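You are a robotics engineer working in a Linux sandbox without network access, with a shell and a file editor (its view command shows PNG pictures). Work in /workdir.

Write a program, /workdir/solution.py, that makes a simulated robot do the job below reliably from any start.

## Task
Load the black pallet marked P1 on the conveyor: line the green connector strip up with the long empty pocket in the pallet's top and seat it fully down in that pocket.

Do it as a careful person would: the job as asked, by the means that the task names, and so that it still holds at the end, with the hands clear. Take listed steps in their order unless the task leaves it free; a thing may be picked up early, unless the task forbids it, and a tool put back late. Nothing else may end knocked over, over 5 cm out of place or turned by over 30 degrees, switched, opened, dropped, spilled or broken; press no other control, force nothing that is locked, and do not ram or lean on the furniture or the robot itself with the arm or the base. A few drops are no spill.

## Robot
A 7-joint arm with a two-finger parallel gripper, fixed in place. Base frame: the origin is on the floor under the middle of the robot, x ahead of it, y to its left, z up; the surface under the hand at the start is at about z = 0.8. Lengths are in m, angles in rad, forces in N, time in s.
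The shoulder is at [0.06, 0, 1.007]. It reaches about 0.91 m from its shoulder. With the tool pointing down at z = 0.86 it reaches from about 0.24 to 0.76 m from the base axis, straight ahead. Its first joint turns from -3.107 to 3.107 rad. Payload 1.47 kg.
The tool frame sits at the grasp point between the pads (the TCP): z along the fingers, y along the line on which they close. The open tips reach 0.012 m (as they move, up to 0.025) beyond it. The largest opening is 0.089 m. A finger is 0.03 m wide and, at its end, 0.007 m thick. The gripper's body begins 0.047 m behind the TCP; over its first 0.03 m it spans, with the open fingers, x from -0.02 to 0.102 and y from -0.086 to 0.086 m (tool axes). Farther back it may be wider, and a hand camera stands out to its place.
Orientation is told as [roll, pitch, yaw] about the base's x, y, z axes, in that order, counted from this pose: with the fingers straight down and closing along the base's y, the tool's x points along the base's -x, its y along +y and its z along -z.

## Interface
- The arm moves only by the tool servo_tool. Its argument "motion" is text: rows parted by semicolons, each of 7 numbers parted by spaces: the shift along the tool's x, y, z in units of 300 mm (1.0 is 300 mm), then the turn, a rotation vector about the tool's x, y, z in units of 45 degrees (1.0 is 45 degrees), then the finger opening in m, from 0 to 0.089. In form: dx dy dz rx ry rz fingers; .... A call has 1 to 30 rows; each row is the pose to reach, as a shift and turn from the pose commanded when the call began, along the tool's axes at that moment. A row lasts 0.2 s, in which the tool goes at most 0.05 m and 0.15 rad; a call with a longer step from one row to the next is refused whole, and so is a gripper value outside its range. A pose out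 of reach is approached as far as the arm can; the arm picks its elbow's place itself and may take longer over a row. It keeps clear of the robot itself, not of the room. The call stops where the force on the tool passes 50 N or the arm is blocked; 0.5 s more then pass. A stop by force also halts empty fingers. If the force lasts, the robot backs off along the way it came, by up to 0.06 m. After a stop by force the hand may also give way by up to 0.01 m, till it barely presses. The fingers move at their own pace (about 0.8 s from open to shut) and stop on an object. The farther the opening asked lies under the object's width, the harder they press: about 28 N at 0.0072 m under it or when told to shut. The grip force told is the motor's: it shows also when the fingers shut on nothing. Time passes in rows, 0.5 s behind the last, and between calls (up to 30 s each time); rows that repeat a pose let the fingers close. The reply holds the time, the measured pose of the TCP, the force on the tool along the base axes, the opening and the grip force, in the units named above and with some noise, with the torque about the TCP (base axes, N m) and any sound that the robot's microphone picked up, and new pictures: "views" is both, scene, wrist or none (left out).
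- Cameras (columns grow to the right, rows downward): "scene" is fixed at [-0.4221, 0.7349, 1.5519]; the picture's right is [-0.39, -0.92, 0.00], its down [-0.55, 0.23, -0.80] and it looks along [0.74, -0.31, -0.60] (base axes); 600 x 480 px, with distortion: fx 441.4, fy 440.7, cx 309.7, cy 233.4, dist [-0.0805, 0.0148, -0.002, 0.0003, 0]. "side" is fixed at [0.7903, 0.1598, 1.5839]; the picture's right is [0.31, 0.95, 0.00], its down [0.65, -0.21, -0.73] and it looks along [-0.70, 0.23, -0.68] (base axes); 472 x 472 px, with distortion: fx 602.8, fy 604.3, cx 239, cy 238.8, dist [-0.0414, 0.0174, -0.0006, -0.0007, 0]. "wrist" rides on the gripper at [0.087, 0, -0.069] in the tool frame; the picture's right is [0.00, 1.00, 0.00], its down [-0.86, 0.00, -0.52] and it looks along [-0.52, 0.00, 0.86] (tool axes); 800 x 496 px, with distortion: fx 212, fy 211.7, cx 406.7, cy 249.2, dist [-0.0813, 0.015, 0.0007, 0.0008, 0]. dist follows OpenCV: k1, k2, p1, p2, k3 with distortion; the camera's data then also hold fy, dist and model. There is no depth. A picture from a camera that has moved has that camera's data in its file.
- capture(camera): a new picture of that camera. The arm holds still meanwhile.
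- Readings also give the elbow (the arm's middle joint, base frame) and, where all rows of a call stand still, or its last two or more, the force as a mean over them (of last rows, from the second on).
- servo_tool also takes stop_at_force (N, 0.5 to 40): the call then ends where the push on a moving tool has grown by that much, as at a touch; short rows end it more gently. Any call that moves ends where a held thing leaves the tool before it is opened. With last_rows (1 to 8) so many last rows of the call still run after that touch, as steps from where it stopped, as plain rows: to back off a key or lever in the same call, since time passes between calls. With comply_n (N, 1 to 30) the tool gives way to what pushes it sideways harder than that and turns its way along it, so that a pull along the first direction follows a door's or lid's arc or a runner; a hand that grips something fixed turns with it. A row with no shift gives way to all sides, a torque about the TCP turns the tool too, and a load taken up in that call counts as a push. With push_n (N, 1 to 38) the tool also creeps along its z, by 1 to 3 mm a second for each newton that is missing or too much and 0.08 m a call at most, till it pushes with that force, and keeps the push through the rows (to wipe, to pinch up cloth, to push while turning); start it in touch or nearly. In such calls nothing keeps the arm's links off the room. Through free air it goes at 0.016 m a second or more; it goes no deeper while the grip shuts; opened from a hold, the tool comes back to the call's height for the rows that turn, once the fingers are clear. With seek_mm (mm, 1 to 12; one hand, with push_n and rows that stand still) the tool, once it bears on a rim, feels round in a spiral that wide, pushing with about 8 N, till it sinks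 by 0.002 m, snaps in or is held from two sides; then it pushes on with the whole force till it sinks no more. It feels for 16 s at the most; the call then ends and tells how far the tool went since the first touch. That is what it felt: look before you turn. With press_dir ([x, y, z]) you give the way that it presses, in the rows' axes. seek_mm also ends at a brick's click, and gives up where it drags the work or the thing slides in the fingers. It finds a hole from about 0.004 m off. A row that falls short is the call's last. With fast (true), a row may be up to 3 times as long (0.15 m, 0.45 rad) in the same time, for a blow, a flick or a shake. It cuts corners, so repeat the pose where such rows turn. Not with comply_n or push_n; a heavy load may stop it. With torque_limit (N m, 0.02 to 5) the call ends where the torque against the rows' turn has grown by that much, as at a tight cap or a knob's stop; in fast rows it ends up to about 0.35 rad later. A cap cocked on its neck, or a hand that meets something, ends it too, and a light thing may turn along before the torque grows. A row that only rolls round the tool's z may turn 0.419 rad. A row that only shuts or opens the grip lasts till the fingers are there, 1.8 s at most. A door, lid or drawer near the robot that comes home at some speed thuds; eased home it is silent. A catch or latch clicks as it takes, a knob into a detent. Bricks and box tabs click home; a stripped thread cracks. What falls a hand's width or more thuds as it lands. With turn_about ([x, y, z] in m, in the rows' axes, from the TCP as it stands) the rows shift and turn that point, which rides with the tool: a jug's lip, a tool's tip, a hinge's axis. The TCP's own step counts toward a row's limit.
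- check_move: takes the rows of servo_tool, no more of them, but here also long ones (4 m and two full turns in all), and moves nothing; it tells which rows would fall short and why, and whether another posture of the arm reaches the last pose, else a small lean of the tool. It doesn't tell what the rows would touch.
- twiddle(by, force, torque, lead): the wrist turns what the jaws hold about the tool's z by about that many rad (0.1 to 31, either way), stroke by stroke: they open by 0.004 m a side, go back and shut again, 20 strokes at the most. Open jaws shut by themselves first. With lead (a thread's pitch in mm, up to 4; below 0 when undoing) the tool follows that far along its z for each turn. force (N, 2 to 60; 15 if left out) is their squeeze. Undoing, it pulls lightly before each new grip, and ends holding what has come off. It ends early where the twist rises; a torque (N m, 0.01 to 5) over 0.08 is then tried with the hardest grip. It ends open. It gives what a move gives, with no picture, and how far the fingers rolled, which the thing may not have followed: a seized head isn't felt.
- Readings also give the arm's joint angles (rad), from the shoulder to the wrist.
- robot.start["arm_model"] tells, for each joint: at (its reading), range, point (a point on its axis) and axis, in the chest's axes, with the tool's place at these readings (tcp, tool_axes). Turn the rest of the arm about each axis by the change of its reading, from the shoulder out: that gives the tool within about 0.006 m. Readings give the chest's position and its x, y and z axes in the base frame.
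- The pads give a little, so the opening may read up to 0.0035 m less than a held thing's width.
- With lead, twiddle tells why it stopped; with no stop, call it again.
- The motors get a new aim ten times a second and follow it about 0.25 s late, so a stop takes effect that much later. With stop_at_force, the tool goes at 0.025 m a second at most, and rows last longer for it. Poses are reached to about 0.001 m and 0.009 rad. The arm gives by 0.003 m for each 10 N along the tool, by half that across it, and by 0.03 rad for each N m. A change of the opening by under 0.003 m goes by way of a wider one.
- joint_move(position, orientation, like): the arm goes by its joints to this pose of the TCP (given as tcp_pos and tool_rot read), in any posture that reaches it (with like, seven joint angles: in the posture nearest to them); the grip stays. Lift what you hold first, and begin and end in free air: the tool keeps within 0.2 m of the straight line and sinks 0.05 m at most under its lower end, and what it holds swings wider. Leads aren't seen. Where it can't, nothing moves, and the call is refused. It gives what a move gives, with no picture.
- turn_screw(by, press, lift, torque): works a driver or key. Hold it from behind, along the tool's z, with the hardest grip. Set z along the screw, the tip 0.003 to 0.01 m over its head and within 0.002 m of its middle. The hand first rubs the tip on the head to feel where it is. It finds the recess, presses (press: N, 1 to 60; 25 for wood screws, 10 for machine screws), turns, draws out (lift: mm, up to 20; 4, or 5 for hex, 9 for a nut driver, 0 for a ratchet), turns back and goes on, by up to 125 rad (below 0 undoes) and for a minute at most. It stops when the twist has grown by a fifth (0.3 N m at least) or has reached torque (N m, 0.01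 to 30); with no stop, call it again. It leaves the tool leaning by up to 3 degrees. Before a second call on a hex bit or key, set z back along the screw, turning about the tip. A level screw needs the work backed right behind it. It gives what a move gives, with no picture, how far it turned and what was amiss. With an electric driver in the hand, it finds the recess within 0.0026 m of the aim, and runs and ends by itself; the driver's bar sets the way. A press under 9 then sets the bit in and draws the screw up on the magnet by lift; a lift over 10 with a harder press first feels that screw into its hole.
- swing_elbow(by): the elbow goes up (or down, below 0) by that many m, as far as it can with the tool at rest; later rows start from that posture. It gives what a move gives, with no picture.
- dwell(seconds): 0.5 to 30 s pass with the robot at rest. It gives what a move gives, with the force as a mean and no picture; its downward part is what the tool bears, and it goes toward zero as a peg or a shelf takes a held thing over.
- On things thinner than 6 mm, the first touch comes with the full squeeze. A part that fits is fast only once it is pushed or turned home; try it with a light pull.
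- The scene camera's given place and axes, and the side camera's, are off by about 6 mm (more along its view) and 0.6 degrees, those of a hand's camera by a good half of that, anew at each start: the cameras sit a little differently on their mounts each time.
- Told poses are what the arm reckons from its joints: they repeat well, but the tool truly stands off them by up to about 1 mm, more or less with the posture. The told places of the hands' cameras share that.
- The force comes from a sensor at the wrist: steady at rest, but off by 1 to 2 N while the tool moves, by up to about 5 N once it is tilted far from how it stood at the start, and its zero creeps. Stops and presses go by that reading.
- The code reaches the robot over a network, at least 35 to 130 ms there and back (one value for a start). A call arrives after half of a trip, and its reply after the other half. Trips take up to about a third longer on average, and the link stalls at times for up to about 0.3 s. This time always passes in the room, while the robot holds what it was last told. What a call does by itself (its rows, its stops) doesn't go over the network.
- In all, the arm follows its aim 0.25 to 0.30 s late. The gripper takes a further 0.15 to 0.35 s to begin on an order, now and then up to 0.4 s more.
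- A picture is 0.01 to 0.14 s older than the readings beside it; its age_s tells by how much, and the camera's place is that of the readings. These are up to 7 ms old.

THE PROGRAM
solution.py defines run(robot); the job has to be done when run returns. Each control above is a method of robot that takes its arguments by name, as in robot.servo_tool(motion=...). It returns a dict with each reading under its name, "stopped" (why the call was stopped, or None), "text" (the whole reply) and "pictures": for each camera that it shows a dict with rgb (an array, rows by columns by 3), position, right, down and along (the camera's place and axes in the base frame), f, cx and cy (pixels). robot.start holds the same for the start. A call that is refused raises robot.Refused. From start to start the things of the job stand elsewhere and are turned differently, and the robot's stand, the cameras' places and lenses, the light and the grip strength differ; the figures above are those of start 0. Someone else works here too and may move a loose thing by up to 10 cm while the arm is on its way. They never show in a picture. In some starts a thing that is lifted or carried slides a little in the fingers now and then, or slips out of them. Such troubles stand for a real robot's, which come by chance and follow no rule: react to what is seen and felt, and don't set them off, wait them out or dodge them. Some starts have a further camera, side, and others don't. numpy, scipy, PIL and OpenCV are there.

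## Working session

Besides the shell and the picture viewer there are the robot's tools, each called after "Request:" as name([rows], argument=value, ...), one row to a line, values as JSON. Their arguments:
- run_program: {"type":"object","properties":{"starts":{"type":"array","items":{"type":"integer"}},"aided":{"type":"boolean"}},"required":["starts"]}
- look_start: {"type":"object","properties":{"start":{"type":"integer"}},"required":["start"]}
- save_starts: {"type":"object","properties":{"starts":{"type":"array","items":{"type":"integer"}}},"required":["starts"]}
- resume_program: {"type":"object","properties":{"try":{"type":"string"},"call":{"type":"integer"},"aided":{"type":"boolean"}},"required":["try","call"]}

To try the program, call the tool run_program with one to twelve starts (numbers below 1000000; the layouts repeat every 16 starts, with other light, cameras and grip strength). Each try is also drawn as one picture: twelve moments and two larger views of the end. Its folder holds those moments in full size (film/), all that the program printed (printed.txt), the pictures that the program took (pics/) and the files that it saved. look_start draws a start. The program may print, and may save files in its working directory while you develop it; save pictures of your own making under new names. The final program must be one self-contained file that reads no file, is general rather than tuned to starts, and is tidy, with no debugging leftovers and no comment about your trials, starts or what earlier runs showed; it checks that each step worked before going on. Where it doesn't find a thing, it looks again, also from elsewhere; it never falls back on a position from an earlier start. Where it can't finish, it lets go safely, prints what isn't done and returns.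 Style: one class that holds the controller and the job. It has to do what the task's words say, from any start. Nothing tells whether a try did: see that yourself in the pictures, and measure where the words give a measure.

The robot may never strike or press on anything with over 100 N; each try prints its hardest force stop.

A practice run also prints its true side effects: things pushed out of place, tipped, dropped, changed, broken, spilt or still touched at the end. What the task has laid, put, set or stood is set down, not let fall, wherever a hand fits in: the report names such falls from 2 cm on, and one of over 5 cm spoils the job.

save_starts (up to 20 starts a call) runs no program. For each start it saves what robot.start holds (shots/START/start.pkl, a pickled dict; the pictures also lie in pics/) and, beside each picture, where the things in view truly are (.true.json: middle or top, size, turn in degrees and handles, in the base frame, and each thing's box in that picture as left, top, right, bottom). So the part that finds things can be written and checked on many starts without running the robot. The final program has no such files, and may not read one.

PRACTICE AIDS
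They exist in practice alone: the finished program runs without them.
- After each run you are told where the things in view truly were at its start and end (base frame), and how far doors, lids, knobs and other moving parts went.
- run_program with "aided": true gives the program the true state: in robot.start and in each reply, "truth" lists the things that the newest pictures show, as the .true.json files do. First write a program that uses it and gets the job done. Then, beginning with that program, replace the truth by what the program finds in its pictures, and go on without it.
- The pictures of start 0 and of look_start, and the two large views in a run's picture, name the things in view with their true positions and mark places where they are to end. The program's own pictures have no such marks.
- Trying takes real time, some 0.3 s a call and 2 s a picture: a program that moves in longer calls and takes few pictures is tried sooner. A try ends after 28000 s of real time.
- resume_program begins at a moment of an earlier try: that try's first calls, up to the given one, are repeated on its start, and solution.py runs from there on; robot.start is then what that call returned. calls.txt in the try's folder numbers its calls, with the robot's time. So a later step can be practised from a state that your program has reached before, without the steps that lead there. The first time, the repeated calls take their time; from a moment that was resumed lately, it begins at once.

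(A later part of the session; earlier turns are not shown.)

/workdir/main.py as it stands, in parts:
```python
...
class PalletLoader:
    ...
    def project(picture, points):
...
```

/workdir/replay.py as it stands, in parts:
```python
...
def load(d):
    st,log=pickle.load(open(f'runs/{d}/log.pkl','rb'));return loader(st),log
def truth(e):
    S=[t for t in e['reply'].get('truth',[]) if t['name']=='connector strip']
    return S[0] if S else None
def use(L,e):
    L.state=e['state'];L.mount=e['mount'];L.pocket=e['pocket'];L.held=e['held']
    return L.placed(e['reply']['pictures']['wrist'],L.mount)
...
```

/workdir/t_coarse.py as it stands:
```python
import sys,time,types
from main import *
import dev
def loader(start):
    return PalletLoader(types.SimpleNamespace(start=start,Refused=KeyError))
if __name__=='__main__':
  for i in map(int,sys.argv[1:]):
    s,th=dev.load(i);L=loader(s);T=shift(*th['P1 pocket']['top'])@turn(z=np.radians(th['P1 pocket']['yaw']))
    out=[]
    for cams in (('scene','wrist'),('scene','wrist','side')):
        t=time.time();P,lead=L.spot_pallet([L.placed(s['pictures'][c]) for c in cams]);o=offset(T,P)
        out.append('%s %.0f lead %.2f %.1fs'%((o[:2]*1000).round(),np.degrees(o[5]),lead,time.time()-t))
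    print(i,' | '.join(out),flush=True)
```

Request:
run_program(starts=[35,36,37,38,39,40,41,42,43,44,45,47], aided=true)

```text
start 35: the program ran to its end; ended at 88 s after 56 calls; force stops 0; side effects: none; picture: runs/008_start35/film.png
truly, at the start (base frame, m): connector strip middle [0.163, 0.611, 0.807], turned -13.0 degrees; P1 pocket top [0.445, 0.528, 0.98], turned 45.0 degrees
truly, at the end (base frame, m): connector strip middle [0.444, 0.527, 0.987], turned 45.0 degrees; P1 pocket top [0.445, 0.528, 0.98], turned 45.0 degrees; left end switch plunger middle [0.289, 0.383, 0.954], slid to -0.0 (shut 0.0, open 0.004); workpiece pallet middle [0.434, 0.527, 0.959], turned 45.0 degrees; press lever middle [0.602, 0.225, 1.114], turned to -0.0 degrees (shut 0.0, open 100.0)
truly, parts that move: press lever turns from 0 (shut) to 100 (open) degrees: -0 at the start, -0 to -0 on the way, -0 at the end; press ram slides from 0 (shut) to 52 (open) mm: 0 at the start, 0 to 0 on the way, 0 at the end; tester lid turns from 0 (shut) to 100 (open) degrees: -0 at the start, -0 to -0 on the way, -0 at the end; left end switch plunger slides from 0 (shut) to 4 (open) mm: -0 at the start, -0 to -0 on the way, -0 at the end; test button slides from 0 (shut) to 4 (open) mm: -0 at the start, -0 to -0 on the way, -0 at the end
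Done: the strip is seated in P1.

start 36: the program ran to its end; ended at 77 s after 49 calls; force stops 0; side effects: none; picture: runs/008_start36/film.png
truly, at the start (base frame, m): connector strip middle [0.062, 0.586, 0.807], turned -94.0 degrees; P1 pocket top [0.409, 0.422, 0.98], turned 45.0 degrees
truly, at the end (base frame, m): connector strip middle [0.41, 0.422, 0.987], turned -135.0 degrees; P1 pocket top [0.409, 0.422, 0.98], turned 45.0 degrees; left end switch plunger middle [0.253, 0.277, 0.954], slid to -0.0 (shut 0.0, open 0.004); workpiece pallet middle [0.399, 0.421, 0.959], turned 45.0 degrees; press lever middle [0.566, 0.119, 1.114], turned to -0.0 degrees (shut 0.0, open 100.0)
truly, parts that move: press lever turns from 0 (shut) to 100 (open) degrees: -0 at the start, -0 to -0 on the way, -0 at the end; press ram slides from 0 (shut) to 52 (open) mm: 0 at the start, 0 to 0 on the way, 0 at the end; tester lid turns from 0 (shut) to 100 (open) degrees: -0 at the start, -0 to -0 on the way, -0 at the end; left end switch plunger slides from 0 (shut) to 4 (open) mm: -0 at the start, -0 to -0 on the way, -0 at the end; test button slides from 0 (shut) to 4 (open) mm: -0 at the start, -0 to -0 on the way, -0 at the end
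Setback: the strip was not between the fingers.
Done: the strip is seated in P1.

start 37: the program ran to its end; ended at 75 s after 44 calls; force stops 0; side effects: none; picture: runs/008_start37/film.png
truly, at the start (base frame, m): connector strip middle [0.345, 0.38, 0.807], turned -132.0 degrees; P1 pocket top [0.588, 0.059, 0.98], turned 0.0 degrees; left end switch plunger middle [0.375, 0.067, 0.954], slid to -0.0 (shut 0.0, open 0.004); press lever middle [0.485, -0.266, 1.114], turned to -0.0 degrees (shut 0.0, open 100.0); workpiece pallet middle [0.58, 0.066, 0.959], turned 0.0 degrees; press ram middle [0.445, -0.3, 0.995], slid to 0.0 (shut 0.0, open 0.052)
truly, at the end (base frame, m): connector strip middle [0.589, 0.059, 0.987], turned -180.0 degrees; P1 pocket top [0.588, 0.059, 0.98], turned 0.0 degrees; left end switch plunger middle [0.375, 0.067, 0.954], slid to -0.0 (shut 0.0, open 0.004); workpiece pallet middle [0.58, 0.066, 0.959], turned 0.0 degrees; press lever middle [0.485, -0.266, 1.114], turned to -0.0 degrees (shut 0.0, open 100.0)
truly, parts that move: left end switch plunger slides from 0 (shut) to 4 (open) mm: -0 at the start, -0 to -0 on the way, -0 at the end; press lever turns from 0 (shut) to 100 (open) degrees: -0 at the start, -0 to -0 on the way, -0 at the end; press ram slides from 0 (shut) to 52 (open) mm: 0 at the start, 0 to 0 on the way, 0 at the end; tester lid turns from 0 (shut) to 100 (open) degrees: -0 at the start, -0 to -0 on the way, -0 at the end; test button slides from 0 (shut) to 4 (open) mm: -0 at the start, -0 to -0 on the way, -0 at the end
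Done: the strip is seated in P1.

start 38: the program ran to its end; ended at 115 s after 68 calls; force stops 0; side effects: none; picture: runs/008_start38/film.png
truly, at the start (base frame, m): connector strip middle [0.163, 0.642, 0.807], turned -44.0 degrees; P1 pocket top [0.338, 0.492, 0.98], turned 45.0 degrees; left end switch plunger middle [0.183, 0.348, 0.954], slid to -0.0 (shut 0.0, open 0.004)
truly, at the end (base frame, m): connector strip middle [0.302, 0.484, 0.807], turned -69.0 degrees; P1 pocket top [0.338, 0.492, 0.98], turned 45.0 degrees; left end switch plunger middle [0.183, 0.348, 0.954], slid to -0.0 (shut 0.0, open 0.004); workpiece pallet middle [0.328, 0.492, 0.959], turned 45.0 degrees; press lever middle [0.496, 0.19, 1.114], turned to -0.0 degrees (shut 0.0, open 100.0)
truly, parts that move: left end switch plunger slides from 0 (shut) to 4 (open) mm: -0 at the start, -0 to -0 on the way, -0 at the end; press lever turns from 0 (shut) to 100 (open) degrees: -0 at the start, -0 to -0 on the way, -0 at the end; press ram slides from 0 (shut) to 52 (open) mm: 0 at the start, 0 to 0 on the way, 0 at the end; tester lid turns from 0 (shut) to 100 (open) degrees: -0 at the start, -0 to -0 on the way, -0 at the end; test button slides from 0 (shut) to 4 (open) mm: -0 at the start, -0 to -0 on the way, -0 at the end
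Setback: the strip slipped out of the fingers.
Setback: the strip slipped out of the fingers.
Setback: the strip lies where the hand cannot get at it.
Setback: the strip lies where the hand cannot get at it.
Setback: the strip lies where the hand cannot get at it.
Setback: the strip lies where the hand cannot get at it.
Setback: the strip lies where the hand cannot get at it.
Setback: the strip lies where the hand cannot get at it.
Setback: the strip lies where the hand cannot get at it.
Setback: the strip lies where the hand cannot get at it.
Setback: the strip lies where the hand cannot get at it.
Setback: the strip lies where the hand cannot get at it.
Setback: the strip lies where the hand cannot get at it.
Setback: the strip lies where the hand cannot get at it.
Setback: the strip lies where the hand cannot get at it.
Setback: the strip lies where the hand cannot get at it.
Setback: the strip lies where the hand cannot get at it.
Setback: the strip lies where the hand cannot get at it.
Setback: the strip lies where the hand cannot get at it.
Setback: the strip lies where the hand cannot get at it.
Setback: the strip lies where the hand cannot get at it.
Setback: the strip lies where the hand cannot get at it.
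Setback: the strip lies where the hand cannot get at it.
Setback: the strip lies where the hand cannot get at it.
Not done: the strip is not seated in P1.

start 39: the program ran to its end; ended at 90 s after 63 calls; force stops 0; side effects: none; picture: runs/008_start39/film.png
truly, at the start (base frame, m): connector strip middle [0.141, 0.504, 0.807], turned 175.0 degrees; P1 pocket top [0.551, 0.422, 0.98], turned 45.0 degrees
truly, at the end (base frame, m): connector strip middle [0.55, 0.423, 0.987], turned -135.0 degrees; P1 pocket top [0.551, 0.422, 0.98], turned 45.0 degrees; workpiece pallet middle [0.54, 0.421, 0.959], turned 45.0 degrees; press lever middle [0.708, 0.119, 1.114], turned to -0.0 degrees (shut 0.0, open 100.0)
truly, parts that move: press lever turns from 0 (shut) to 100 (open) degrees: -0 at the start, -0 to -0 on the way, -0 at the end; press ram slides from 0 (shut) to 52 (open) mm: 0 at the start, 0 to 0 on the way, 0 at the end; tester lid turns from 0 (shut) to 100 (open) degrees: -0 at the start, -0 to -0 on the way, -0 at the end; left end switch plunger slides from 0 (shut) to 4 (open) mm: -0 at the start, -0 to -0 on the way, -0 at the end; test button slides from 0 (shut) to 4 (open) mm: -0 at the start, -0 to -0 on the way, -0 at the end
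Setback: the strip was not between the fingers.
Setback: the strip slipped out of the fingers.
Done: the strip is seated in P1.

start 40: the program ran to its end; ended at 106 s after 63 calls; force stops 0; side effects: none; picture: runs/008_start40/film.png
truly, at the start (base frame, m): connector strip middle [0.128, 0.579, 0.807], turned -38.0 degrees; P1 pocket top [0.374, 0.457, 0.98], turned 45.0 degrees; press lever middle [0.531, 0.155, 1.114], turned to -0.0 degrees (shut 0.0, open 100.0); left end switch plunger middle [0.218, 0.312, 0.954], slid to -0.0 (shut 0.0, open 0.004); press ram middle [0.527, 0.102, 0.995], slid to 0.0 (shut 0.0, open 0.052); workpiece pallet middle [0.364, 0.457, 0.959], turned 45.0 degrees
truly, at the end (base frame, m): connector strip middle [0.374, 0.458, 0.987], turned -135.0 degrees; P1 pocket top [0.374, 0.457, 0.98], turned 45.0 degrees; left end switch plunger middle [0.218, 0.312, 0.954], slid to -0.0 (shut 0.0, open 0.004); workpiece pallet middle [0.364, 0.457, 0.959], turned 45.0 degrees; press lever middle [0.531, 0.155, 1.114], turned to -0.0 degrees (shut 0.0, open 100.0)
truly, parts that move: press lever turns from 0 (shut) to 100 (open) degrees: -0 at the start, -0 to -0 on the way, -0 at the end; left end switch plunger slides from 0 (shut) to 4 (open) mm: -0 at the start, -0 to -0 on the way, -0 at the end; press ram slides from 0 (shut) to 52 (open) mm: 0 at the start, 0 to 0 on the way, 0 at the end; tester lid turns from 0 (shut) to 100 (open) degrees: -0 at the start, -0 to -0 on the way, -0 at the end; test button slides from 0 (shut) to 4 (open) mm: -0 at the start, -0 to -0 on the way, -0 at the end
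Setback: the strip sits awkwardly in the fingers.
Done: the strip is seated in P1.

start 41: the program ran to its end; ended at 78 s after 46 calls; force stops 0; side effects: none; picture: runs/008_start41/film.png
truly, at the start (base frame, m): connector strip middle [0.151, 0.399, 0.807], turned 111.0 degrees; P1 pocket top [0.48, 0.351, 0.98], turned 45.0 degrees
truly, at the end (base frame, m): connector strip middle [0.481, 0.352, 0.987], turned 45.0 degrees; P1 pocket top [0.48, 0.351, 0.98], turned 45.0 degrees; left end switch plunger middle [0.324, 0.206, 0.954], slid to -0.0 (shut 0.0, open 0.004); workpiece pallet middle [0.47, 0.351, 0.959], turned 45.0 degrees; press lever middle [0.637, 0.049, 1.114], turned to -0.0 degrees (shut 0.0, open 100.0)
truly, parts that move: press lever turns from 0 (shut) to 100 (open) degrees: -0 at the start, -0 to -0 on the way, -0 at the end; press ram slides from 0 (shut) to 52 (open) mm: 0 at the start, 0 to 0 on the way, 0 at the end; tester lid turns from 0 (shut) to 100 (open) degrees: -0 at the start, -0 to -0 on the way, -0 at the end; left end switch plunger slides from 0 (shut) to 4 (open) mm: -0 at the start, -0 to -0 on the way, -0 at the end; test button slides from 0 (shut) to 4 (open) mm: -0 at the start, -0 to -0 on the way, -0 at the end
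Done: the strip is seated in P1.

start 42: the program ran to its end; ended at 90 s after 54 calls; force stops 0; side effects: none; picture: runs/008_start42/film.png
truly, at the start (base frame, m): connector strip middle [-0.005, 0.795, 0.807], turned 138.0 degrees; P1 pocket top [0.48, 0.422, 0.98], turned 45.0 degrees; press lever middle [0.637, 0.119, 1.114], turned to -0.0 degrees (shut 0.0, open 100.0); workpiece pallet middle [0.47, 0.421, 0.959], turned 45.0 degrees; press ram middle [0.633, 0.067, 0.995], slid to 0.0 (shut 0.0, open 0.052)
truly, at the end (base frame, m): connector strip middle [0.481, 0.422, 0.987], turned 45.0 degrees; P1 pocket top [0.48, 0.422, 0.98], turned 45.0 degrees; left end switch plunger middle [0.324, 0.277, 0.954], slid to -0.0 (shut 0.0, open 0.004); workpiece pallet middle [0.47, 0.421, 0.959], turned 45.0 degrees; press lever middle [0.637, 0.119, 1.114], turned to -0.0 degrees (shut 0.0, open 100.0)
truly, parts that move: press lever turns from 0 (shut) to 100 (open) degrees: -0 at the start, -0 to -0 on the way, -0 at the end; press ram slides from 0 (shut) to 52 (open) mm: 0 at the start, 0 to 0 on the way, 0 at the end; tester lid turns from 0 (shut) to 100 (open) degrees: -0 at the start, -0 to -0 on the way, -0 at the end; left end switch plunger slides from 0 (shut) to 4 (open) mm: -0 at the start, -0 to -0 on the way, -0 at the end; test button slides from 0 (shut) to 4 (open) mm: -0 at the start, -0 to -0 on the way, -0 at the end
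Done: the strip is seated in P1.

start 43: the program ran to its end; ended at 93 s after 53 calls; force stops 0; side effects: none; picture: runs/008_start43/film.png
truly, at the start (base frame, m): connector strip middle [0.0, 0.747, 0.807], turned -4.0 degrees; P1 pocket top [0.338, 0.492, 0.98], turned 45.0 degrees; left end switch plunger middle [0.183, 0.348, 0.954], slid to -0.0 (shut 0.0, open 0.004)
truly, at the end (base frame, m): connector strip middle [0.339, 0.493, 0.987], turned -135.0 degrees; P1 pocket top [0.338, 0.492, 0.98], turned 45.0 degrees; left end switch plunger middle [0.183, 0.348, 0.954], slid to -0.0 (shut 0.0, open 0.004); workpiece pallet middle [0.328, 0.492, 0.959], turned 45.0 degrees; press lever middle [0.496, 0.19, 1.114], turned to -0.0 degrees (shut 0.0, open 100.0)
truly, parts that move: left end switch plunger slides from 0 (shut) to 4 (open) mm: -0 at the start, -0 to -0 on the way, -0 at the end; press lever turns from 0 (shut) to 100 (open) degrees: -0 at the start, -0 to -0 on the way, -0 at the end; tester lid turns from 0 (shut) to 100 (open) degrees: -0 at the start, -0 to -0 on the way, -0 at the end; press ram slides from 0 (shut) to 52 (open) mm: 0 at the start, 0 to 0 on the way, 0 at the end; test button slides from 0 (shut) to 4 (open) mm: -0 at the start, -0 to -0 on the way, -0 at the end
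Done: the strip is seated in P1.

start 44: the program ran to its end; ended at 76 s after 48 calls; force stops 0; side effects: none; picture: runs/008_start44/film.png
truly, at the start (base frame, m): connector strip middle [0.048, 0.597, 0.807], turned -159.0 degrees; P1 pocket top [0.338, 0.492, 0.98], turned 45.0 degrees; press lever middle [0.496, 0.19, 1.114], turned to -0.0 degrees (shut 0.0, open 100.0); left end switch plunger middle [0.183, 0.348, 0.954], slid to -0.0 (shut 0.0, open 0.004); press ram middle [0.491, 0.138, 0.995], slid to 0.0 (shut 0.0, open 0.052); workpiece pallet middle [0.328, 0.492, 0.959], turned 45.0 degrees
truly, at the end (base frame, m): connector strip middle [0.339, 0.494, 0.987], turned -135.0 degrees; P1 pocket top [0.338, 0.492, 0.98], turned 45.0 degrees; left end switch plunger middle [0.183, 0.348, 0.954], slid to -0.0 (shut 0.0, open 0.004); workpiece pallet middle [0.328, 0.492, 0.959], turned 45.0 degrees; press lever middle [0.496, 0.19, 1.114], turned to -0.0 degrees (shut 0.0, open 100.0)
truly, parts that move: press lever turns from 0 (shut) to 100 (open) degrees: -0 at the start, -0 to -0 on the way, -0 at the end; left end switch plunger slides from 0 (shut) to 4 (open) mm: -0 at the start, -0 to -0 on the way, -0 at the end; press ram slides from 0 (shut) to 52 (open) mm: 0 at the start, 0 to 0 on the way, 0 at the end; tester lid turns from 0 (shut) to 100 (open) degrees: -0 at the start, -0 to -0 on the way, -0 at the end; test button slides from 0 (shut) to 4 (open) mm: -0 at the start, -0 to -0 on the way, -0 at the end
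Done: the strip is seated in P1.

start 45: the program ran to its end; ended at 81 s after 42 calls; force stops 0; side effects: none; picture: runs/008_start45/film.png
truly, at the start (base frame, m): connector strip middle [0.571, 0.431, 0.807], turned -24.0 degrees; P1 pocket top [0.538, 0.109, 0.98], turned 0.0 degrees; workpiece pallet middle [0.53, 0.116, 0.959], turned 0.0 degrees; press lever middle [0.435, -0.216, 1.114], turned to -0.0 degrees (shut 0.0, open 100.0); press ram middle [0.395, -0.25, 0.995], slid to 0.0 (shut 0.0, open 0.052)
truly, at the end (base frame, m): connector strip middle [0.538, 0.11, 0.987], turned -180.0 degrees; P1 pocket top [0.537, 0.109, 0.98], turned 0.0 degrees; left end switch plunger middle [0.325, 0.117, 0.954], slid to -0.0 (shut 0.0, open 0.004); workpiece pallet middle [0.53, 0.116, 0.959], turned 0.0 degrees; press lever middle [0.435, -0.216, 1.114], turned to -0.0 degrees (shut 0.0, open 100.0)
truly, parts that move: press lever turns from 0 (shut) to 100 (open) degrees: -0 at the start, -0 to -0 on the way, -0 at the end; press ram slides from 0 (shut) to 52 (open) mm: 0 at the start, 0 to 0 on the way, 0 at the end; tester lid turns from 0 (shut) to 100 (open) degrees: -0 at the start, -0 to -0 on the way, -0 at the end; left end switch plunger slides from 0 (shut) to 4 (open) mm: -0 at the start, -0 to -0 on the way, -0 at the end; test button slides from 0 (shut) to 4 (open) mm: -0 at the start, -0 to -0 on the way, -0 at the end
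Done: the strip is seated in P1.

start 47: the program ran to its end; ended at 162 s after 138 calls; force stops 0; side effects: none; picture: runs/008_start47/film.png
truly, at the start (base frame, m): connector strip middle [0.164, 0.443, 0.807], turned 128.0 degrees; P1 pocket top [0.445, 0.528, 0.98], turned 45.0 degrees; press lever middle [0.602, 0.225, 1.114], turned to -0.0 degrees (shut 0.0, open 100.0); press ram middle [0.598, 0.173, 0.995], slid to 0.0 (shut 0.0, open 0.052); workpiece pallet middle [0.434, 0.527, 0.959], turned 45.0 degrees
truly, at the end (base frame, m): connector strip middle [0.445, 0.529, 0.987], turned 45.0 degrees; P1 pocket top [0.445, 0.528, 0.98], turned 45.0 degrees; workpiece pallet middle [0.434, 0.527, 0.959], turned 45.0 degrees; left end switch plunger middle [0.289, 0.383, 0.954], slid to -0.0 (shut 0.0, open 0.004); press lever middle [0.602, 0.225, 1.114], turned to -0.0 degrees (shut 0.0, open 100.0); tester lid middle [0.73, 0.401, 0.863], turned to -0.0 degrees (shut 0.0, open 100.0); press ram middle [0.598, 0.173, 0.995], slid to 0.0 (shut 0.0, open 0.052)
truly, parts that move: press lever turns from 0 (shut) to 100 (open) degrees: -0 at the start, -0 to -0 on the way, -0 at the end; press ram slides from 0 (shut) to 52 (open) mm: 0 at the start, 0 to 0 on the way, 0 at the end; tester lid turns from 0 (shut) to 100 (open) degrees: -0 at the start, -0 to -0 on the way, -0 at the end; left end switch plunger slides from 0 (shut) to 4 (open) mm: -0 at the start, -0 to -0 on the way, -0 at the end; test button slides from 0 (shut) to 4 (open) mm: -0 at the start, -0 to -0 on the way, -0 at the end
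Setback: the strip slipped out of the fingers.
Setback: there is no place to set the strip down.
Setback: the arm was stopped on its way.
Setback: the arm was stopped on its way.
Setback: the arm was stopped on its way.
Setback: the arm was stopped on its way.
Setback: the arm was stopped on its way.
Setback: the arm was stopped on its way.
Setback: the arm was stopped on its way.
Setback: the arm was stopped on its way.
Setback: the arm was stopped on its way.
Setback: the arm was stopped on its way.
Setback: the arm was stopped on its way.
Setback: the arm was stopped on its way.
Setback: the arm was stopped on its way.
Setback: the arm was stopped on its way.
Setback: the arm was stopped on its way.
Setback: the arm was stopped on its way.
Setback: the arm was stopped on its way.
Setback: there is no free way for the hand.
Not done: the strip is not seated in P1.
```

```bash
cd /workdir && for d in 38 47; do echo == $d; cut -c1-210 runs/008_start$d/trace.txt | head -30; done; grep -c . runs/008_start47/trace.txt; grep -h "^ *insert\|seated" runs/008*/trace.txt | cut -c1-120
```

```text
== 38
find_pallet calls 2-13 t 29 -> True strip [-0.02    0.2295  0.807 ] yaw -88.3 tilt 0 q [ 1.2  0.1 -0.3  1.8  0.5  1.2 -0. ]
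find_strip calls 14-16 t 38 ->  strip [-0.02    0.2295  0.807 ] yaw -88.3 tilt 0 q [ 1.6  0.4 -0.1  1.3  0.1  1.5  0.7]
 pick calls 19-23 t 49 -> None strip [-0.0221  0.2288  0.867 ] yaw -88.3 tilt 0 q [ 1.3  0.7  0.1  1.3 -0.1  1.2 -0.9]
   ! call 25 carry/travel ['stopped in row 13: the held thing left the tool; the commanded pose is now the measured one']
carry calls 25-25 t 52 -> RAISE the strip slipped out of the fingers strip [-0.0432  0.2172  0.807 ] yaw 46.7 tilt 0 q [ 1.5  0.5 -0.1  1.6  0.1  1.1  0.3]
find_strip calls 28-28 t 56 ->  strip [-0.0432  0.2172  0.807 ] yaw 46.7 tilt 0 q [ 1.5  0.5 -0.1  1.5  0.1  1.1  0.3]
 pick calls 31-35 t 65 -> None strip [-0.0446  0.2186  0.868 ] yaw 46.7 tilt 0 q [ 1.4  0.6 -0.   1.5  0.   1.1 -0.2]
   ! call 37 carry/travel ['stopped in row 22: the held thing left the tool; the commanded pose is now the measured one']
carry calls 37-37 t 70 -> RAISE the strip slipped out of the fingers strip [-0.0923 -0.0019  0.858 ] yaw 24.7 tilt 82 q [ 1.3  0.2 -0.2  1.7  0.   1.3  0.3]
find_strip calls 40-46 t 81 ->  strip [-0.031   0.0194  0.807 ] yaw 66.7 tilt 180 q [ 1.5  0.4 -0.1  1.7  0.   1.   0.6]
find_strip calls 47-47 t 81 ->  strip [-0.031   0.0194  0.807 ] yaw 66.7 tilt 180 q [ 1.5  0.4 -0.1  1.7  0.   1.   0.6]
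find_strip calls 48-48 t 81 ->  strip [-0.031   0.0194  0.807 ] yaw 66.7 tilt 180 q [ 1.5  0.4 -0.1  1.7  0.   1.   0.6]
find_strip calls 49-49 t 81 ->  strip [-0.031   0.0194  0.807 ] yaw 66.7 tilt 180 q [ 1.5  0.4 -0.1  1.7  0.   1.   0.6]
find_strip calls 50-50 t 81 ->  strip [-0.031   0.0194  0.807 ] yaw 66.7 tilt 180 q [ 1.5  0.4 -0.1  1.7  0.   1.   0.6]
find_strip calls 51-51 t 81 ->  strip [-0.031   0.0194  0.807 ] yaw 66.7 tilt 180 q [ 1.5  0.4 -0.1  1.7  0.   1.   0.6]
find_strip calls 52-52 t 81 ->  strip [-0.031   0.0194  0.807 ] yaw 66.7 tilt 180 q [ 1.5  0.4 -0.1  1.7  0.   1.   0.6]
find_strip calls 53-53 t 81 ->  strip [-0.031   0.0194  0.807 ] yaw 66.7 tilt 180 q [ 1.5  0.4 -0.1  1.7  0.   1.   0.6]
find_strip calls 54-54 t 81 ->  strip [-0.031   0.0194  0.807 ] yaw 66.7 tilt 180 q [ 1.5  0.4 -0.1  1.7  0.   1.   0.6]
find_strip calls 55-55 t 81 ->  strip [-0.031   0.0194  0.807 ] yaw 66.7 tilt 180 q [ 1.5  0.4 -0.1  1.7  0.   1.   0.6]
find_strip calls 56-56 t 81 ->  strip [-0.031   0.0194  0.807 ] yaw 66.7 tilt 180 q [ 1.5  0.4 -0.1  1.7  0.   1.   0.6]
find_strip calls 57-57 t 81 ->  strip [-0.031   0.0194  0.807 ] yaw 66.7 tilt 180 q [ 1.5  0.4 -0.1  1.7  0.   1.   0.6]
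find_strip calls 58-58 t 81 ->  strip [-0.031   0.0194  0.807 ] yaw 66.7 tilt 180 q [ 1.5  0.4 -0.1  1.7  0.   1.   0.6]
find_strip calls 59-59 t 81 ->  strip [-0.031   0.0194  0.807 ] yaw 66.7 tilt 180 q [ 1.5  0.4 -0.1  1.7  0.   1.   0.6]
find_strip calls 60-60 t 81 ->  strip [-0.031   0.0194  0.807 ] yaw 66.7 tilt 180 q [ 1.5  0.4 -0.1  1.7  0.   1.   0.6]
find_strip calls 61-61 t 81 ->  strip [-0.031   0.0194  0.807 ] yaw 66.7 tilt 180 q [ 1.5  0.4 -0.1  1.7  0.   1.   0.6]
find_strip calls 62-62 t 81 ->  strip [-0.031   0.0194  0.807 ] yaw 66.7 tilt 180 q [ 1.5  0.4 -0.1  1.7  0.   1.   0.6]
find_strip calls 63-63 t 81 ->  strip [-0.031   0.0194  0.807 ] yaw 66.7 tilt 180 q [ 1.5  0.4 -0.1  1.7  0.   1.   0.6]
find_strip calls 64-64 t 81 ->  strip [-0.031   0.0194  0.807 ] yaw 66.7 tilt 180 q [ 1.5  0.4 -0.1  1.7  0.   1.   0.6]
find_strip calls 65-65 t 81 ->  strip [-0.031   0.0194  0.807 ] yaw 66.7 tilt 180 q [ 1.5  0.4 -0.1  1.7  0.   1.   0.6]
find_strip calls 66-66 t 81 ->  strip [-0.031   0.0194  0.807 ] yaw 66.7 tilt 180 q [ 1.5  0.4 -0.1  1.7  0.   1.   0.6]
== 47
find_pallet calls 2-13 t 28 -> True strip [-0.2583  0.1389  0.807 ] yaw 82.8 tilt 0 q [ 0.7  0.5  0.1  1.2  0.3  1.4 -0. ]
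find_strip calls 14-16 t 34 ->  strip [-0.2583  0.1389  0.807 ] yaw 82.8 tilt 0 q [ 1.3  0.6  0.2  0.9 -0.1  1.6  0.6]
 slide calls 21-24 t 46 -> None strip [-0.1706  0.1329  0.807 ] yaw 59.8 tilt 0 q [ 1.   0.1  0.3  2.2 -0.   0.9 -0.8]
find_strip calls 27-27 t 48 ->  strip [-0.1706  0.1329  0.807 ] yaw 59.8 tilt 0 q [ 1.   0.   0.3  2.1 -0.   0.9 -0.9]
 slide calls 30-34 t 61 -> None strip [-0.1505  0.2191  0.807 ] yaw 60.8 tilt 0 q [ 1.1  0.5  0.3  1.5 -0.2  1.1 -0.4]
find_strip calls 37-37 t 64 ->  strip [-0.1505  0.2191  0.807 ] yaw 60.8 tilt 0 q [ 1.1  0.5  0.3  1.5 -0.2  1.1 -0.4]
 pick calls 40-44 t 71 -> None strip [-0.1505  0.2176  0.864 ] yaw 60.8 tilt 1 q [ 1.1  0.5  0.3  1.6 -0.2  1.  -0.4]
   ! call 46 carry/travel ['stopped in row 8: the held thing left the tool; the commanded pose is now the measured one']
carry calls 46-46 t 74 -> RAISE the strip slipped out of the fingers strip [-0.0996  0.2047  0.815 ] yaw 28.8 tilt 90 q [ 1.2  0.6  0.2  1.4 -0.1  1.1  0.2]
find_strip calls 49-49 t 77 ->  strip [-0.0996  0.2047  0.815 ] yaw 28.8 tilt 90 q [ 1.2  0.6  0.2  1.4 -0.1  1.2  0.2]
 pick calls 52-56 t 85 -> None strip [-0.1003  0.204   0.876 ] yaw 28.8 tilt 90 q [ 1.1  0.6  0.2  1.4 -0.1  1.1  0.1]
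set_down calls 59-63 t 94 -> None strip [-0.1397  0.2593  0.815 ] yaw -0.2 tilt 90 q [ 1.3  0.6  0.2  1.5 -0.1  1.1  0.7]
find_strip calls 66-66 t 97 ->  strip [-0.1397  0.2593  0.815 ] yaw -0.2 tilt 90 q [ 1.3  0.6  0.2  1.5 -0.1  1.1  0.7]
 pick calls 69-73 t 104 -> None strip [-0.1404  0.26    0.875 ] yaw -0.2 tilt 90 q [ 1.3  0.6  0.2  1.5 -0.1  1.1  0.7]
set_down calls 75-79 t 114 -> None strip [-0.1446  0.2699  0.807 ] yaw 30.8 tilt 180 q [ 1.7  0.8  0.   1.2 -0.7  1.5  0.6]
find_strip calls 82-82 t 116 ->  strip [-0.1446  0.2699  0.807 ] yaw 30.8 tilt 180 q [ 1.7  0.9  0.1  1.1 -0.7  1.5  0.6]
 pick calls 85-89 t 124 -> None strip [-0.1453  0.2707  0.867 ] yaw 30.8 tilt 180 q [ 1.2  0.6  0.3  1.4 -0.2  1.1  0.2]
carry calls 91-92 t 130 -> None strip [-0.046   0.0001  1.012 ] yaw -0.2 tilt 180 q [ 0.9  0.5  0.1  1.2 -0.1  1.5  0.2]
insert calls 93-103 t 142 -> None strip [ 0.0006 -0.0001  0.987 ] yaw -0.2 tilt 180 q [ 0.8  1.   0.7  0.4 -0.6  1.9  0.3]
find_strip calls 105-105 t 144 ->  strip [ 0.0006 -0.0001  0.987 ] yaw -0.2 tilt 180 q [ 0.8  1.   0.7  0.4 -0.6  1.9  0.3]
   ! call 106 seated/travel ['out of reach, approached as far as the arm can: row 2 (row 2: joint 4 at its end (1 is at the shoulder); short by 0.021 m and 0.0 rad)']
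seated calls 106-106 t 145 -> RAISE the arm was stopped on its way strip [ 0.0006 -0.0001  0.987 ] yaw -0.2 tilt 180 q [ 1.   1.1  0.7 -0.1 -0.8  2.   0.2]
find_strip calls 107-107 t 145 ->  strip [ 0.0006 -0.0001  0.987 ] yaw -0.2 tilt 180 q [ 1.   1.1  0.7 -0.1 -0.8  2.   0.2]
   ! call 108 seated/travel ['out of reach, approached as far as the arm can: row 1 (row 1: joint 4 at its end (1 is at the shoulder); short by 0.023 m and 0.017 rad)']
seated calls 108-108 t 146 -> RAISE the arm was stopped on its way strip [ 0.0006 -0.0001  0.987 ] yaw -0.2 tilt 180 q [ 1.   1.1  0.7 -0.1 -0.8  2.   0.2]
find_strip calls 109-109 t 146 ->  strip [ 0.0006 -0.0001  0.987 ] yaw -0.2 tilt 180 q [ 1.   1.1  0.7 -0.1 -0.8  2.   0.2]
   ! call 110 seated/travel ['out of reach, approached as far as the arm can: row 1 (row 1: joint 4 at its end (1 is at the shoulder); short by 0.023 m and 0.017 rad)']
seated calls 110-110 t 147 -> RAISE the arm was stopped on its way strip [ 0.0006 -0.0001  0.987 ] yaw -0.2 tilt 180 q [ 1.   1.2  0.7 -0.1 -0.8  2.1  0.2]
find_strip calls 111-111 t 147 ->  strip [ 0.0006 -0.0001  0.987 ] yaw -0.2 tilt 180 q [ 1.   1.2  0.7 -0.1 -0.8  2.1  0.2]
   ! call 112 seated/travel ['out of reach, approached as far as the arm can: row 1 (row 1: joint 4 at its end (1 is at the shoulder); short by 0.022 m and 0.017 rad)']
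70
insert calls 25-47 t 76 -> None strip [-0.0006 -0.0002  0.987 ] yaw 0.1 tilt 0 q [ 1.   0.8 -0.3  0.6  0.2  1.7  0.1]
seated calls 50-55 t 85 -> True strip [-0.0006 -0.0002  0.987 ] yaw 0.1 tilt 0 q [ 1.   0.6 -0.2  1.1  0.1  1.5 -0.7]
insert calls 34-40 t 65 -> None strip [0.0014 0.0002 0.987 ] yaw 0.6 tilt 0 q [ 1.3  0.3 -0.5  1.5  0.1  1.4  0. ]
seated calls 43-48 t 75 -> True strip [0.0014 0.0002 0.987 ] yaw 0.6 tilt 0 q [ 1.1  0.1 -0.3  1.7  0.   1.3 -0.8]
insert calls 27-35 t 63 -> None strip [ 0.0011 -0.0011  0.987 ] yaw 0.7 tilt 0 q [ 0.4  0.2 -0.3  1.6  0.1  1.4  0.1]
seated calls 38-43 t 72 -> True strip [ 0.0011 -0.0011  0.987 ] yaw 0.7 tilt 0 q [ 0.3  0.1 -0.3  1.8  0.   1.3 -0.7]
insert calls 44-54 t 78 -> None strip [-0.0004  0.0015  0.987 ] yaw 0.3 tilt 0 q [ 0.8  0.8 -0.3  0.7  0.2  1.7 -0.1]
seated calls 57-62 t 87 -> True strip [-0.0004  0.0015  0.987 ] yaw 0.3 tilt 0 q [ 0.8  0.6 -0.2  1.1  0.1  1.5 -1. ]
insert calls 44-54 t 93 -> None strip [0.0004 0.0011 0.987 ] yaw 0.3 tilt 0 q [ 0.8  0.3  0.2  1.5 -0.1  1.4  0.2]
seated calls 57-62 t 103 -> True strip [0.0004 0.0011 0.987 ] yaw 0.3 tilt 0 q [ 0.6  0.1  0.3  1.7 -0.   1.3 -0.6]
insert calls 27-37 t 65 -> None strip [0.0021 0.0005 0.987 ] yaw -1.0 tilt 0 q [ 0.8  0.2 -0.2  1.5  0.   1.4 -0.1]
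seated calls 40-45 t 75 -> True strip [0.0021 0.0005 0.987 ] yaw -1.0 tilt 0 q [ 0.7  0.2 -0.1  1.7  0.   1.3 -1. ]
insert calls 37-45 t 79 -> None strip [ 0.0015 -0.0004  0.987 ] yaw -0.1 tilt 0 q [ 0.9  0.3 -0.1  1.4  0.   1.3 -0. ]
seated calls 48-53 t 88 -> True strip [ 0.0015 -0.0004  0.987 ] yaw -0.1 tilt 0 q [ 0.7  0.3  0.   1.4 -0.   1.4 -0.9]
insert calls 36-44 t 81 -> None strip [ 0.0011 -0.0001  0.987 ] yaw 0.2 tilt 0 q [ 1.5  0.4 -0.6  1.4  0.2  1.4  0.2]
seated calls 47-52 t 90 -> True strip [ 0.0011 -0.0001  0.987 ] yaw 0.2 tilt 0 q [ 1.4  0.2 -0.5  1.6  0.1  1.4 -0.6]
insert calls 25-39 t 64 -> None strip [0.0016 0.0017 0.987 ] yaw 0.3 tilt 0 q [ 0.8  0.3  0.3  1.4 -0.1  1.4  0.3]
seated calls 42-47 t 73 -> True strip [0.0016 0.0017 0.987 ] yaw 0.3 tilt 0 q [ 0.7  0.2  0.3  1.6 -0.1  1.3 -0.5]
insert calls 27-33 t 69 -> None strip [0.0006 0.0003 0.987 ] yaw -0.1 tilt 0 q [ 1.4  0.2 -1.4  1.7  0.2  1.4  0.1]
seated calls 36-41 t 78 -> True strip [0.0006 0.0003 0.987 ] yaw -0.1 tilt 0 q [ 1.6 -0.4 -1.2  1.9 -0.4  1.4 -0.3]
insert calls 93-103 t 142 -> None strip [ 0.0006 -0.0001  0.987 ] yaw -0.2 tilt 180 q [ 0.8  1.   0.7  0.4 -0.6  1.9  0.
   ! call 106 seated/travel ['out of reach, approached as far as the arm can: row 2 (row 2: joint 4 at its end (1 is at 
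seated calls 106-106 t 145 -> RAISE the arm was stopped on its way strip [ 0.0006 -0.0001  0.987 ] yaw -0.2 tilt 180 q [
   ! call 108 seated/travel ['out of reach, approached as far as the arm can: row 1 (row 1: joint 4 at its end (1 is at 
seated calls 108-108 t 146 -> RAISE the arm was stopped on its way strip [ 0.0006 -0.0001  0.987 ] yaw -0.2 tilt 180 q [
   ! call 110 seated/travel ['out of reach, approached as far as the arm can: row 1 (row 1: joint 4 at its end (1 is at 
seated calls 110-110 t 147 -> RAISE the arm was stopped on its way strip [ 0.0006 -0.0001  0.987 ] yaw -0.2 tilt 180 q [
   ! call 112 seated/travel ['out of reach, approached as far as the arm can: row 1 (row 1: joint 4 at its end (1 is at 
seated calls 112-112 t 148 -> RAISE the arm was stopped on its way strip [ 0.0006 -0.0001  0.987 ] yaw -0.2 tilt 180 q [
   ! call 114 seated/travel ['out of reach, approached as far as the arm can: row 1 (row 1: joint 4 at its end (1 is at 
seated calls 114-114 t 149 -> RAISE the arm was stopped on its way strip [ 0.0006 -0.0001  0.987 ] yaw -0.2 tilt 180 q [
   ! call 116 seated/travel ['out of reach, approached as far as the arm can: row 1 (row 1: joint 4 at its end (1 is at 
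seated calls 116-116 t 150 -> RAISE the arm was stopped on its way strip [ 0.0006 -0.0001  0.987 ] yaw -0.2 tilt 180 q [
   ! call 118 seated/travel ['out of reach, approached as far as the arm can: row 1 (row 1: joint 4 at its end (1 is at 
seated calls 118-118 t 152 -> RAISE the arm was stopped on its way strip [ 0.0006 -0.0001  0.987 ] yaw -0.2 tilt 180 q [
   ! call 120 seated/travel ['out of reach, approached as far as the arm can: row 1 (row 1: joint 4 at its end (1 is at 
seated calls 120-120 t 152 -> RAISE the arm was stopped on its way strip [ 0.0006 -0.0001  0.987 ] yaw -0.2 tilt 180 q [
   ! call 122 seated/travel ['out of reach, approached as far as the arm can: row 1 (row 1: joint 4 at its end (1 is at 
seated calls 122-122 t 153 -> RAISE the arm was stopped on its way strip [ 0.0006 -0.0001  0.987 ] yaw -0.2 tilt 180 q [
   ! call 124 seated/travel ['out of reach, approached as far as the arm can: row 1 (row 1: joint 4 at its end (1 is at 
seated calls 124-124 t 154 -> RAISE the arm was stopped on its way strip [ 0.0006 -0.0001  0.987 ] yaw -0.2 tilt 180 q [
   ! call 126 seated/travel ['out of reach, approached as far as the arm can: row 1 (row 1: joint 4 at its end (1 is at 
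seated calls 126-126 t 156 -> RAISE the arm was stopped on its way strip [ 0.0006 -0.0001  0.987 ] yaw -0.2 tilt 180 q [
   ! call 128 seated/travel ['out of reach, approached as far as the arm can: row 1 (row 1: joint 4 at its end (1 is at 
seated calls 128-128 t 156 -> RAISE the arm was stopped on its way strip [ 0.0006 -0.0001  0.987 ] yaw -0.2 tilt 180 q [
   ! call 130 seated/travel ['out of reach, approached as far as the arm can: row 1 (row 1: joint 4 at its end (1 is at 
seated calls 130-130 t 158 -> RAISE the arm was stopped on its way strip [ 0.0006 -0.0001  0.987 ] yaw -0.2 tilt 180 q [
   ! call 132 seated/travel ['out of reach, approached as far as the arm can: row 1 (row 1: joint 4 at its end (1 is at 
seated calls 132-132 t 159 -> RAISE the arm was stopped on its way strip [ 0.0006 -0.0001  0.987 ] yaw -0.2 tilt 180 q [
   ! call 134 seated/travel ['out of reach, approached as far as the arm can: row 1 (row 1: joint 4 at its end (1 is at 
seated calls 134-134 t 160 -> RAISE the arm was stopped on its way strip [ 0.0006 -0.0001  0.987 ] yaw -0.2 tilt 180 q [
   ! call 136 seated/travel ['out of reach, approached as far as the arm can: row 1 (row 1: joint 4 at its end (1 is at 
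seated calls 136-136 t 161 -> RAISE the arm was stopped on its way strip [ 0.0006 -0.0001  0.987 ] yaw -0.2 tilt 180 q [
   ! call 138 seated/travel ['out of reach, approached as far as the arm can: row 1 (row 1: joint 4 at its end (1 is at 
seated calls 138-138 t 162 -> RAISE the arm was stopped on its way strip [ 0.0006 -0.0001  0.987 ] yaw -0.2 tilt 180 q [
```

View /workdir/runs/008_start47/film.png

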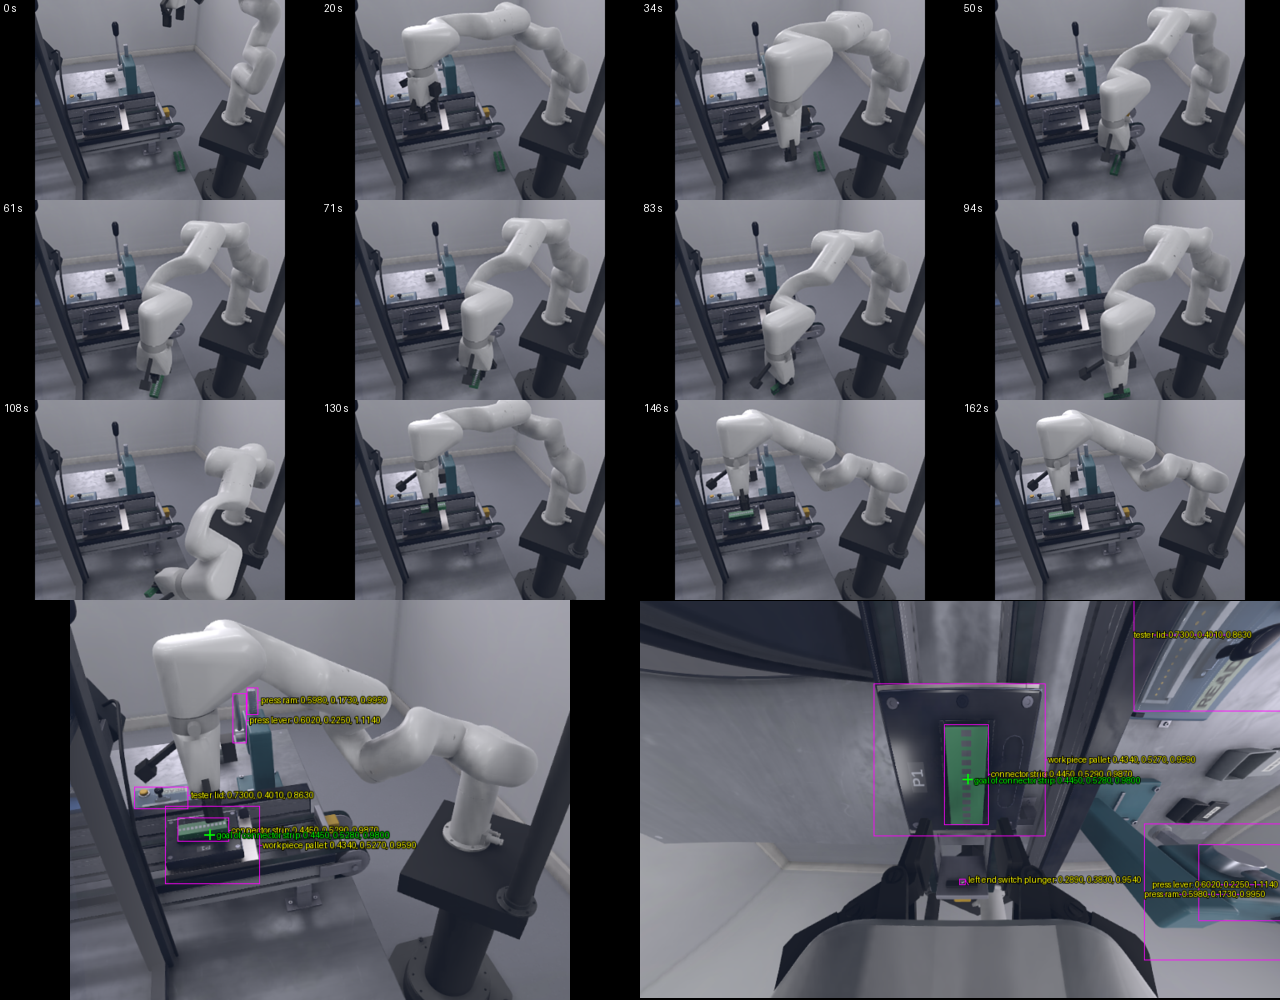

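```bash
cd /workdir && python - <<'EOF'
from replay import *
ims=[]
for d,k in (('008_start47',49),('008_start47',66),('008_start47',82),('008_start47',84),('008_start47',105),('008_start38',46),('008_start38',34)):
    L,log=load(d);e=log[k-1]
    while e['kind']!='capture': k-=1;e=log[k-1]
    pic=use(L,e);S=truth(e);c=L.project(pic,np.array(S['centre'])).round().astype(int)
    im=cv2.copyMakeBorder(pic['rgb'],100,100,100,100,cv2.BORDER_CONSTANT)[c[1]+100-70:c[1]+100+70,c[0]+100-45:c[0]+100+45]
    im=(255*(im/255.)**.6).astype(np.uint8);ims.append(cv2.resize(im,None,fx=3,fy=3,interpolation=cv2.INTER_CUBIC));print(k,S)
cv2.imwrite('pics/show.png',np.hstack(ims)[...,::-1])
EOF
```

```text
49 {'name': 'connector strip', 'centre': [0.229, 0.602, 0.815], 'size': [0.088, 0.03, 0.015], 'yaw': 74.0, 'tilt': 90, 'foot_top_z': [0.8, 0.83]}
66 {'name': 'connector strip', 'centre': [0.162, 0.612, 0.815], 'size': [0.088, 0.03, 0.015], 'yaw': 45.0, 'tilt': 90, 'foot_top_z': [0.8, 0.83]}
82 {'name': 'connector strip', 'centre': [0.151, 0.616, 0.807], 'size': [0.088, 0.03, 0.015], 'yaw': 76.0, 'tilt': 180, 'foot_top_z': [0.8, 0.815]}
84 {'name': 'connector strip', 'centre': [0.151, 0.616, 0.807], 'size': [0.088, 0.03, 0.015], 'yaw': 76.0, 'tilt': 180, 'foot_top_z': [0.8, 0.815]}
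105 {'name': 'connector strip', 'centre': [0.445, 0.529, 0.987], 'size': [0.088, 0.03, 0.015], 'yaw': 45.0, 'tilt': 180, 'foot_top_z': [0.98, 0.995]}
46 {'name': 'connector strip', 'centre': [0.302, 0.484, 0.807], 'size': [0.088, 0.03, 0.015], 'yaw': -69.0, 'tilt': 180, 'foot_top_z': [0.8, 0.815]}
33 {'name': 'connector strip', 'centre': [0.155, 0.617, 0.807], 'size': [0.088, 0.03, 0.015], 'yaw': -89.0, 'tilt': 0, 'foot_top_z': [0.8, 0.815]}
```

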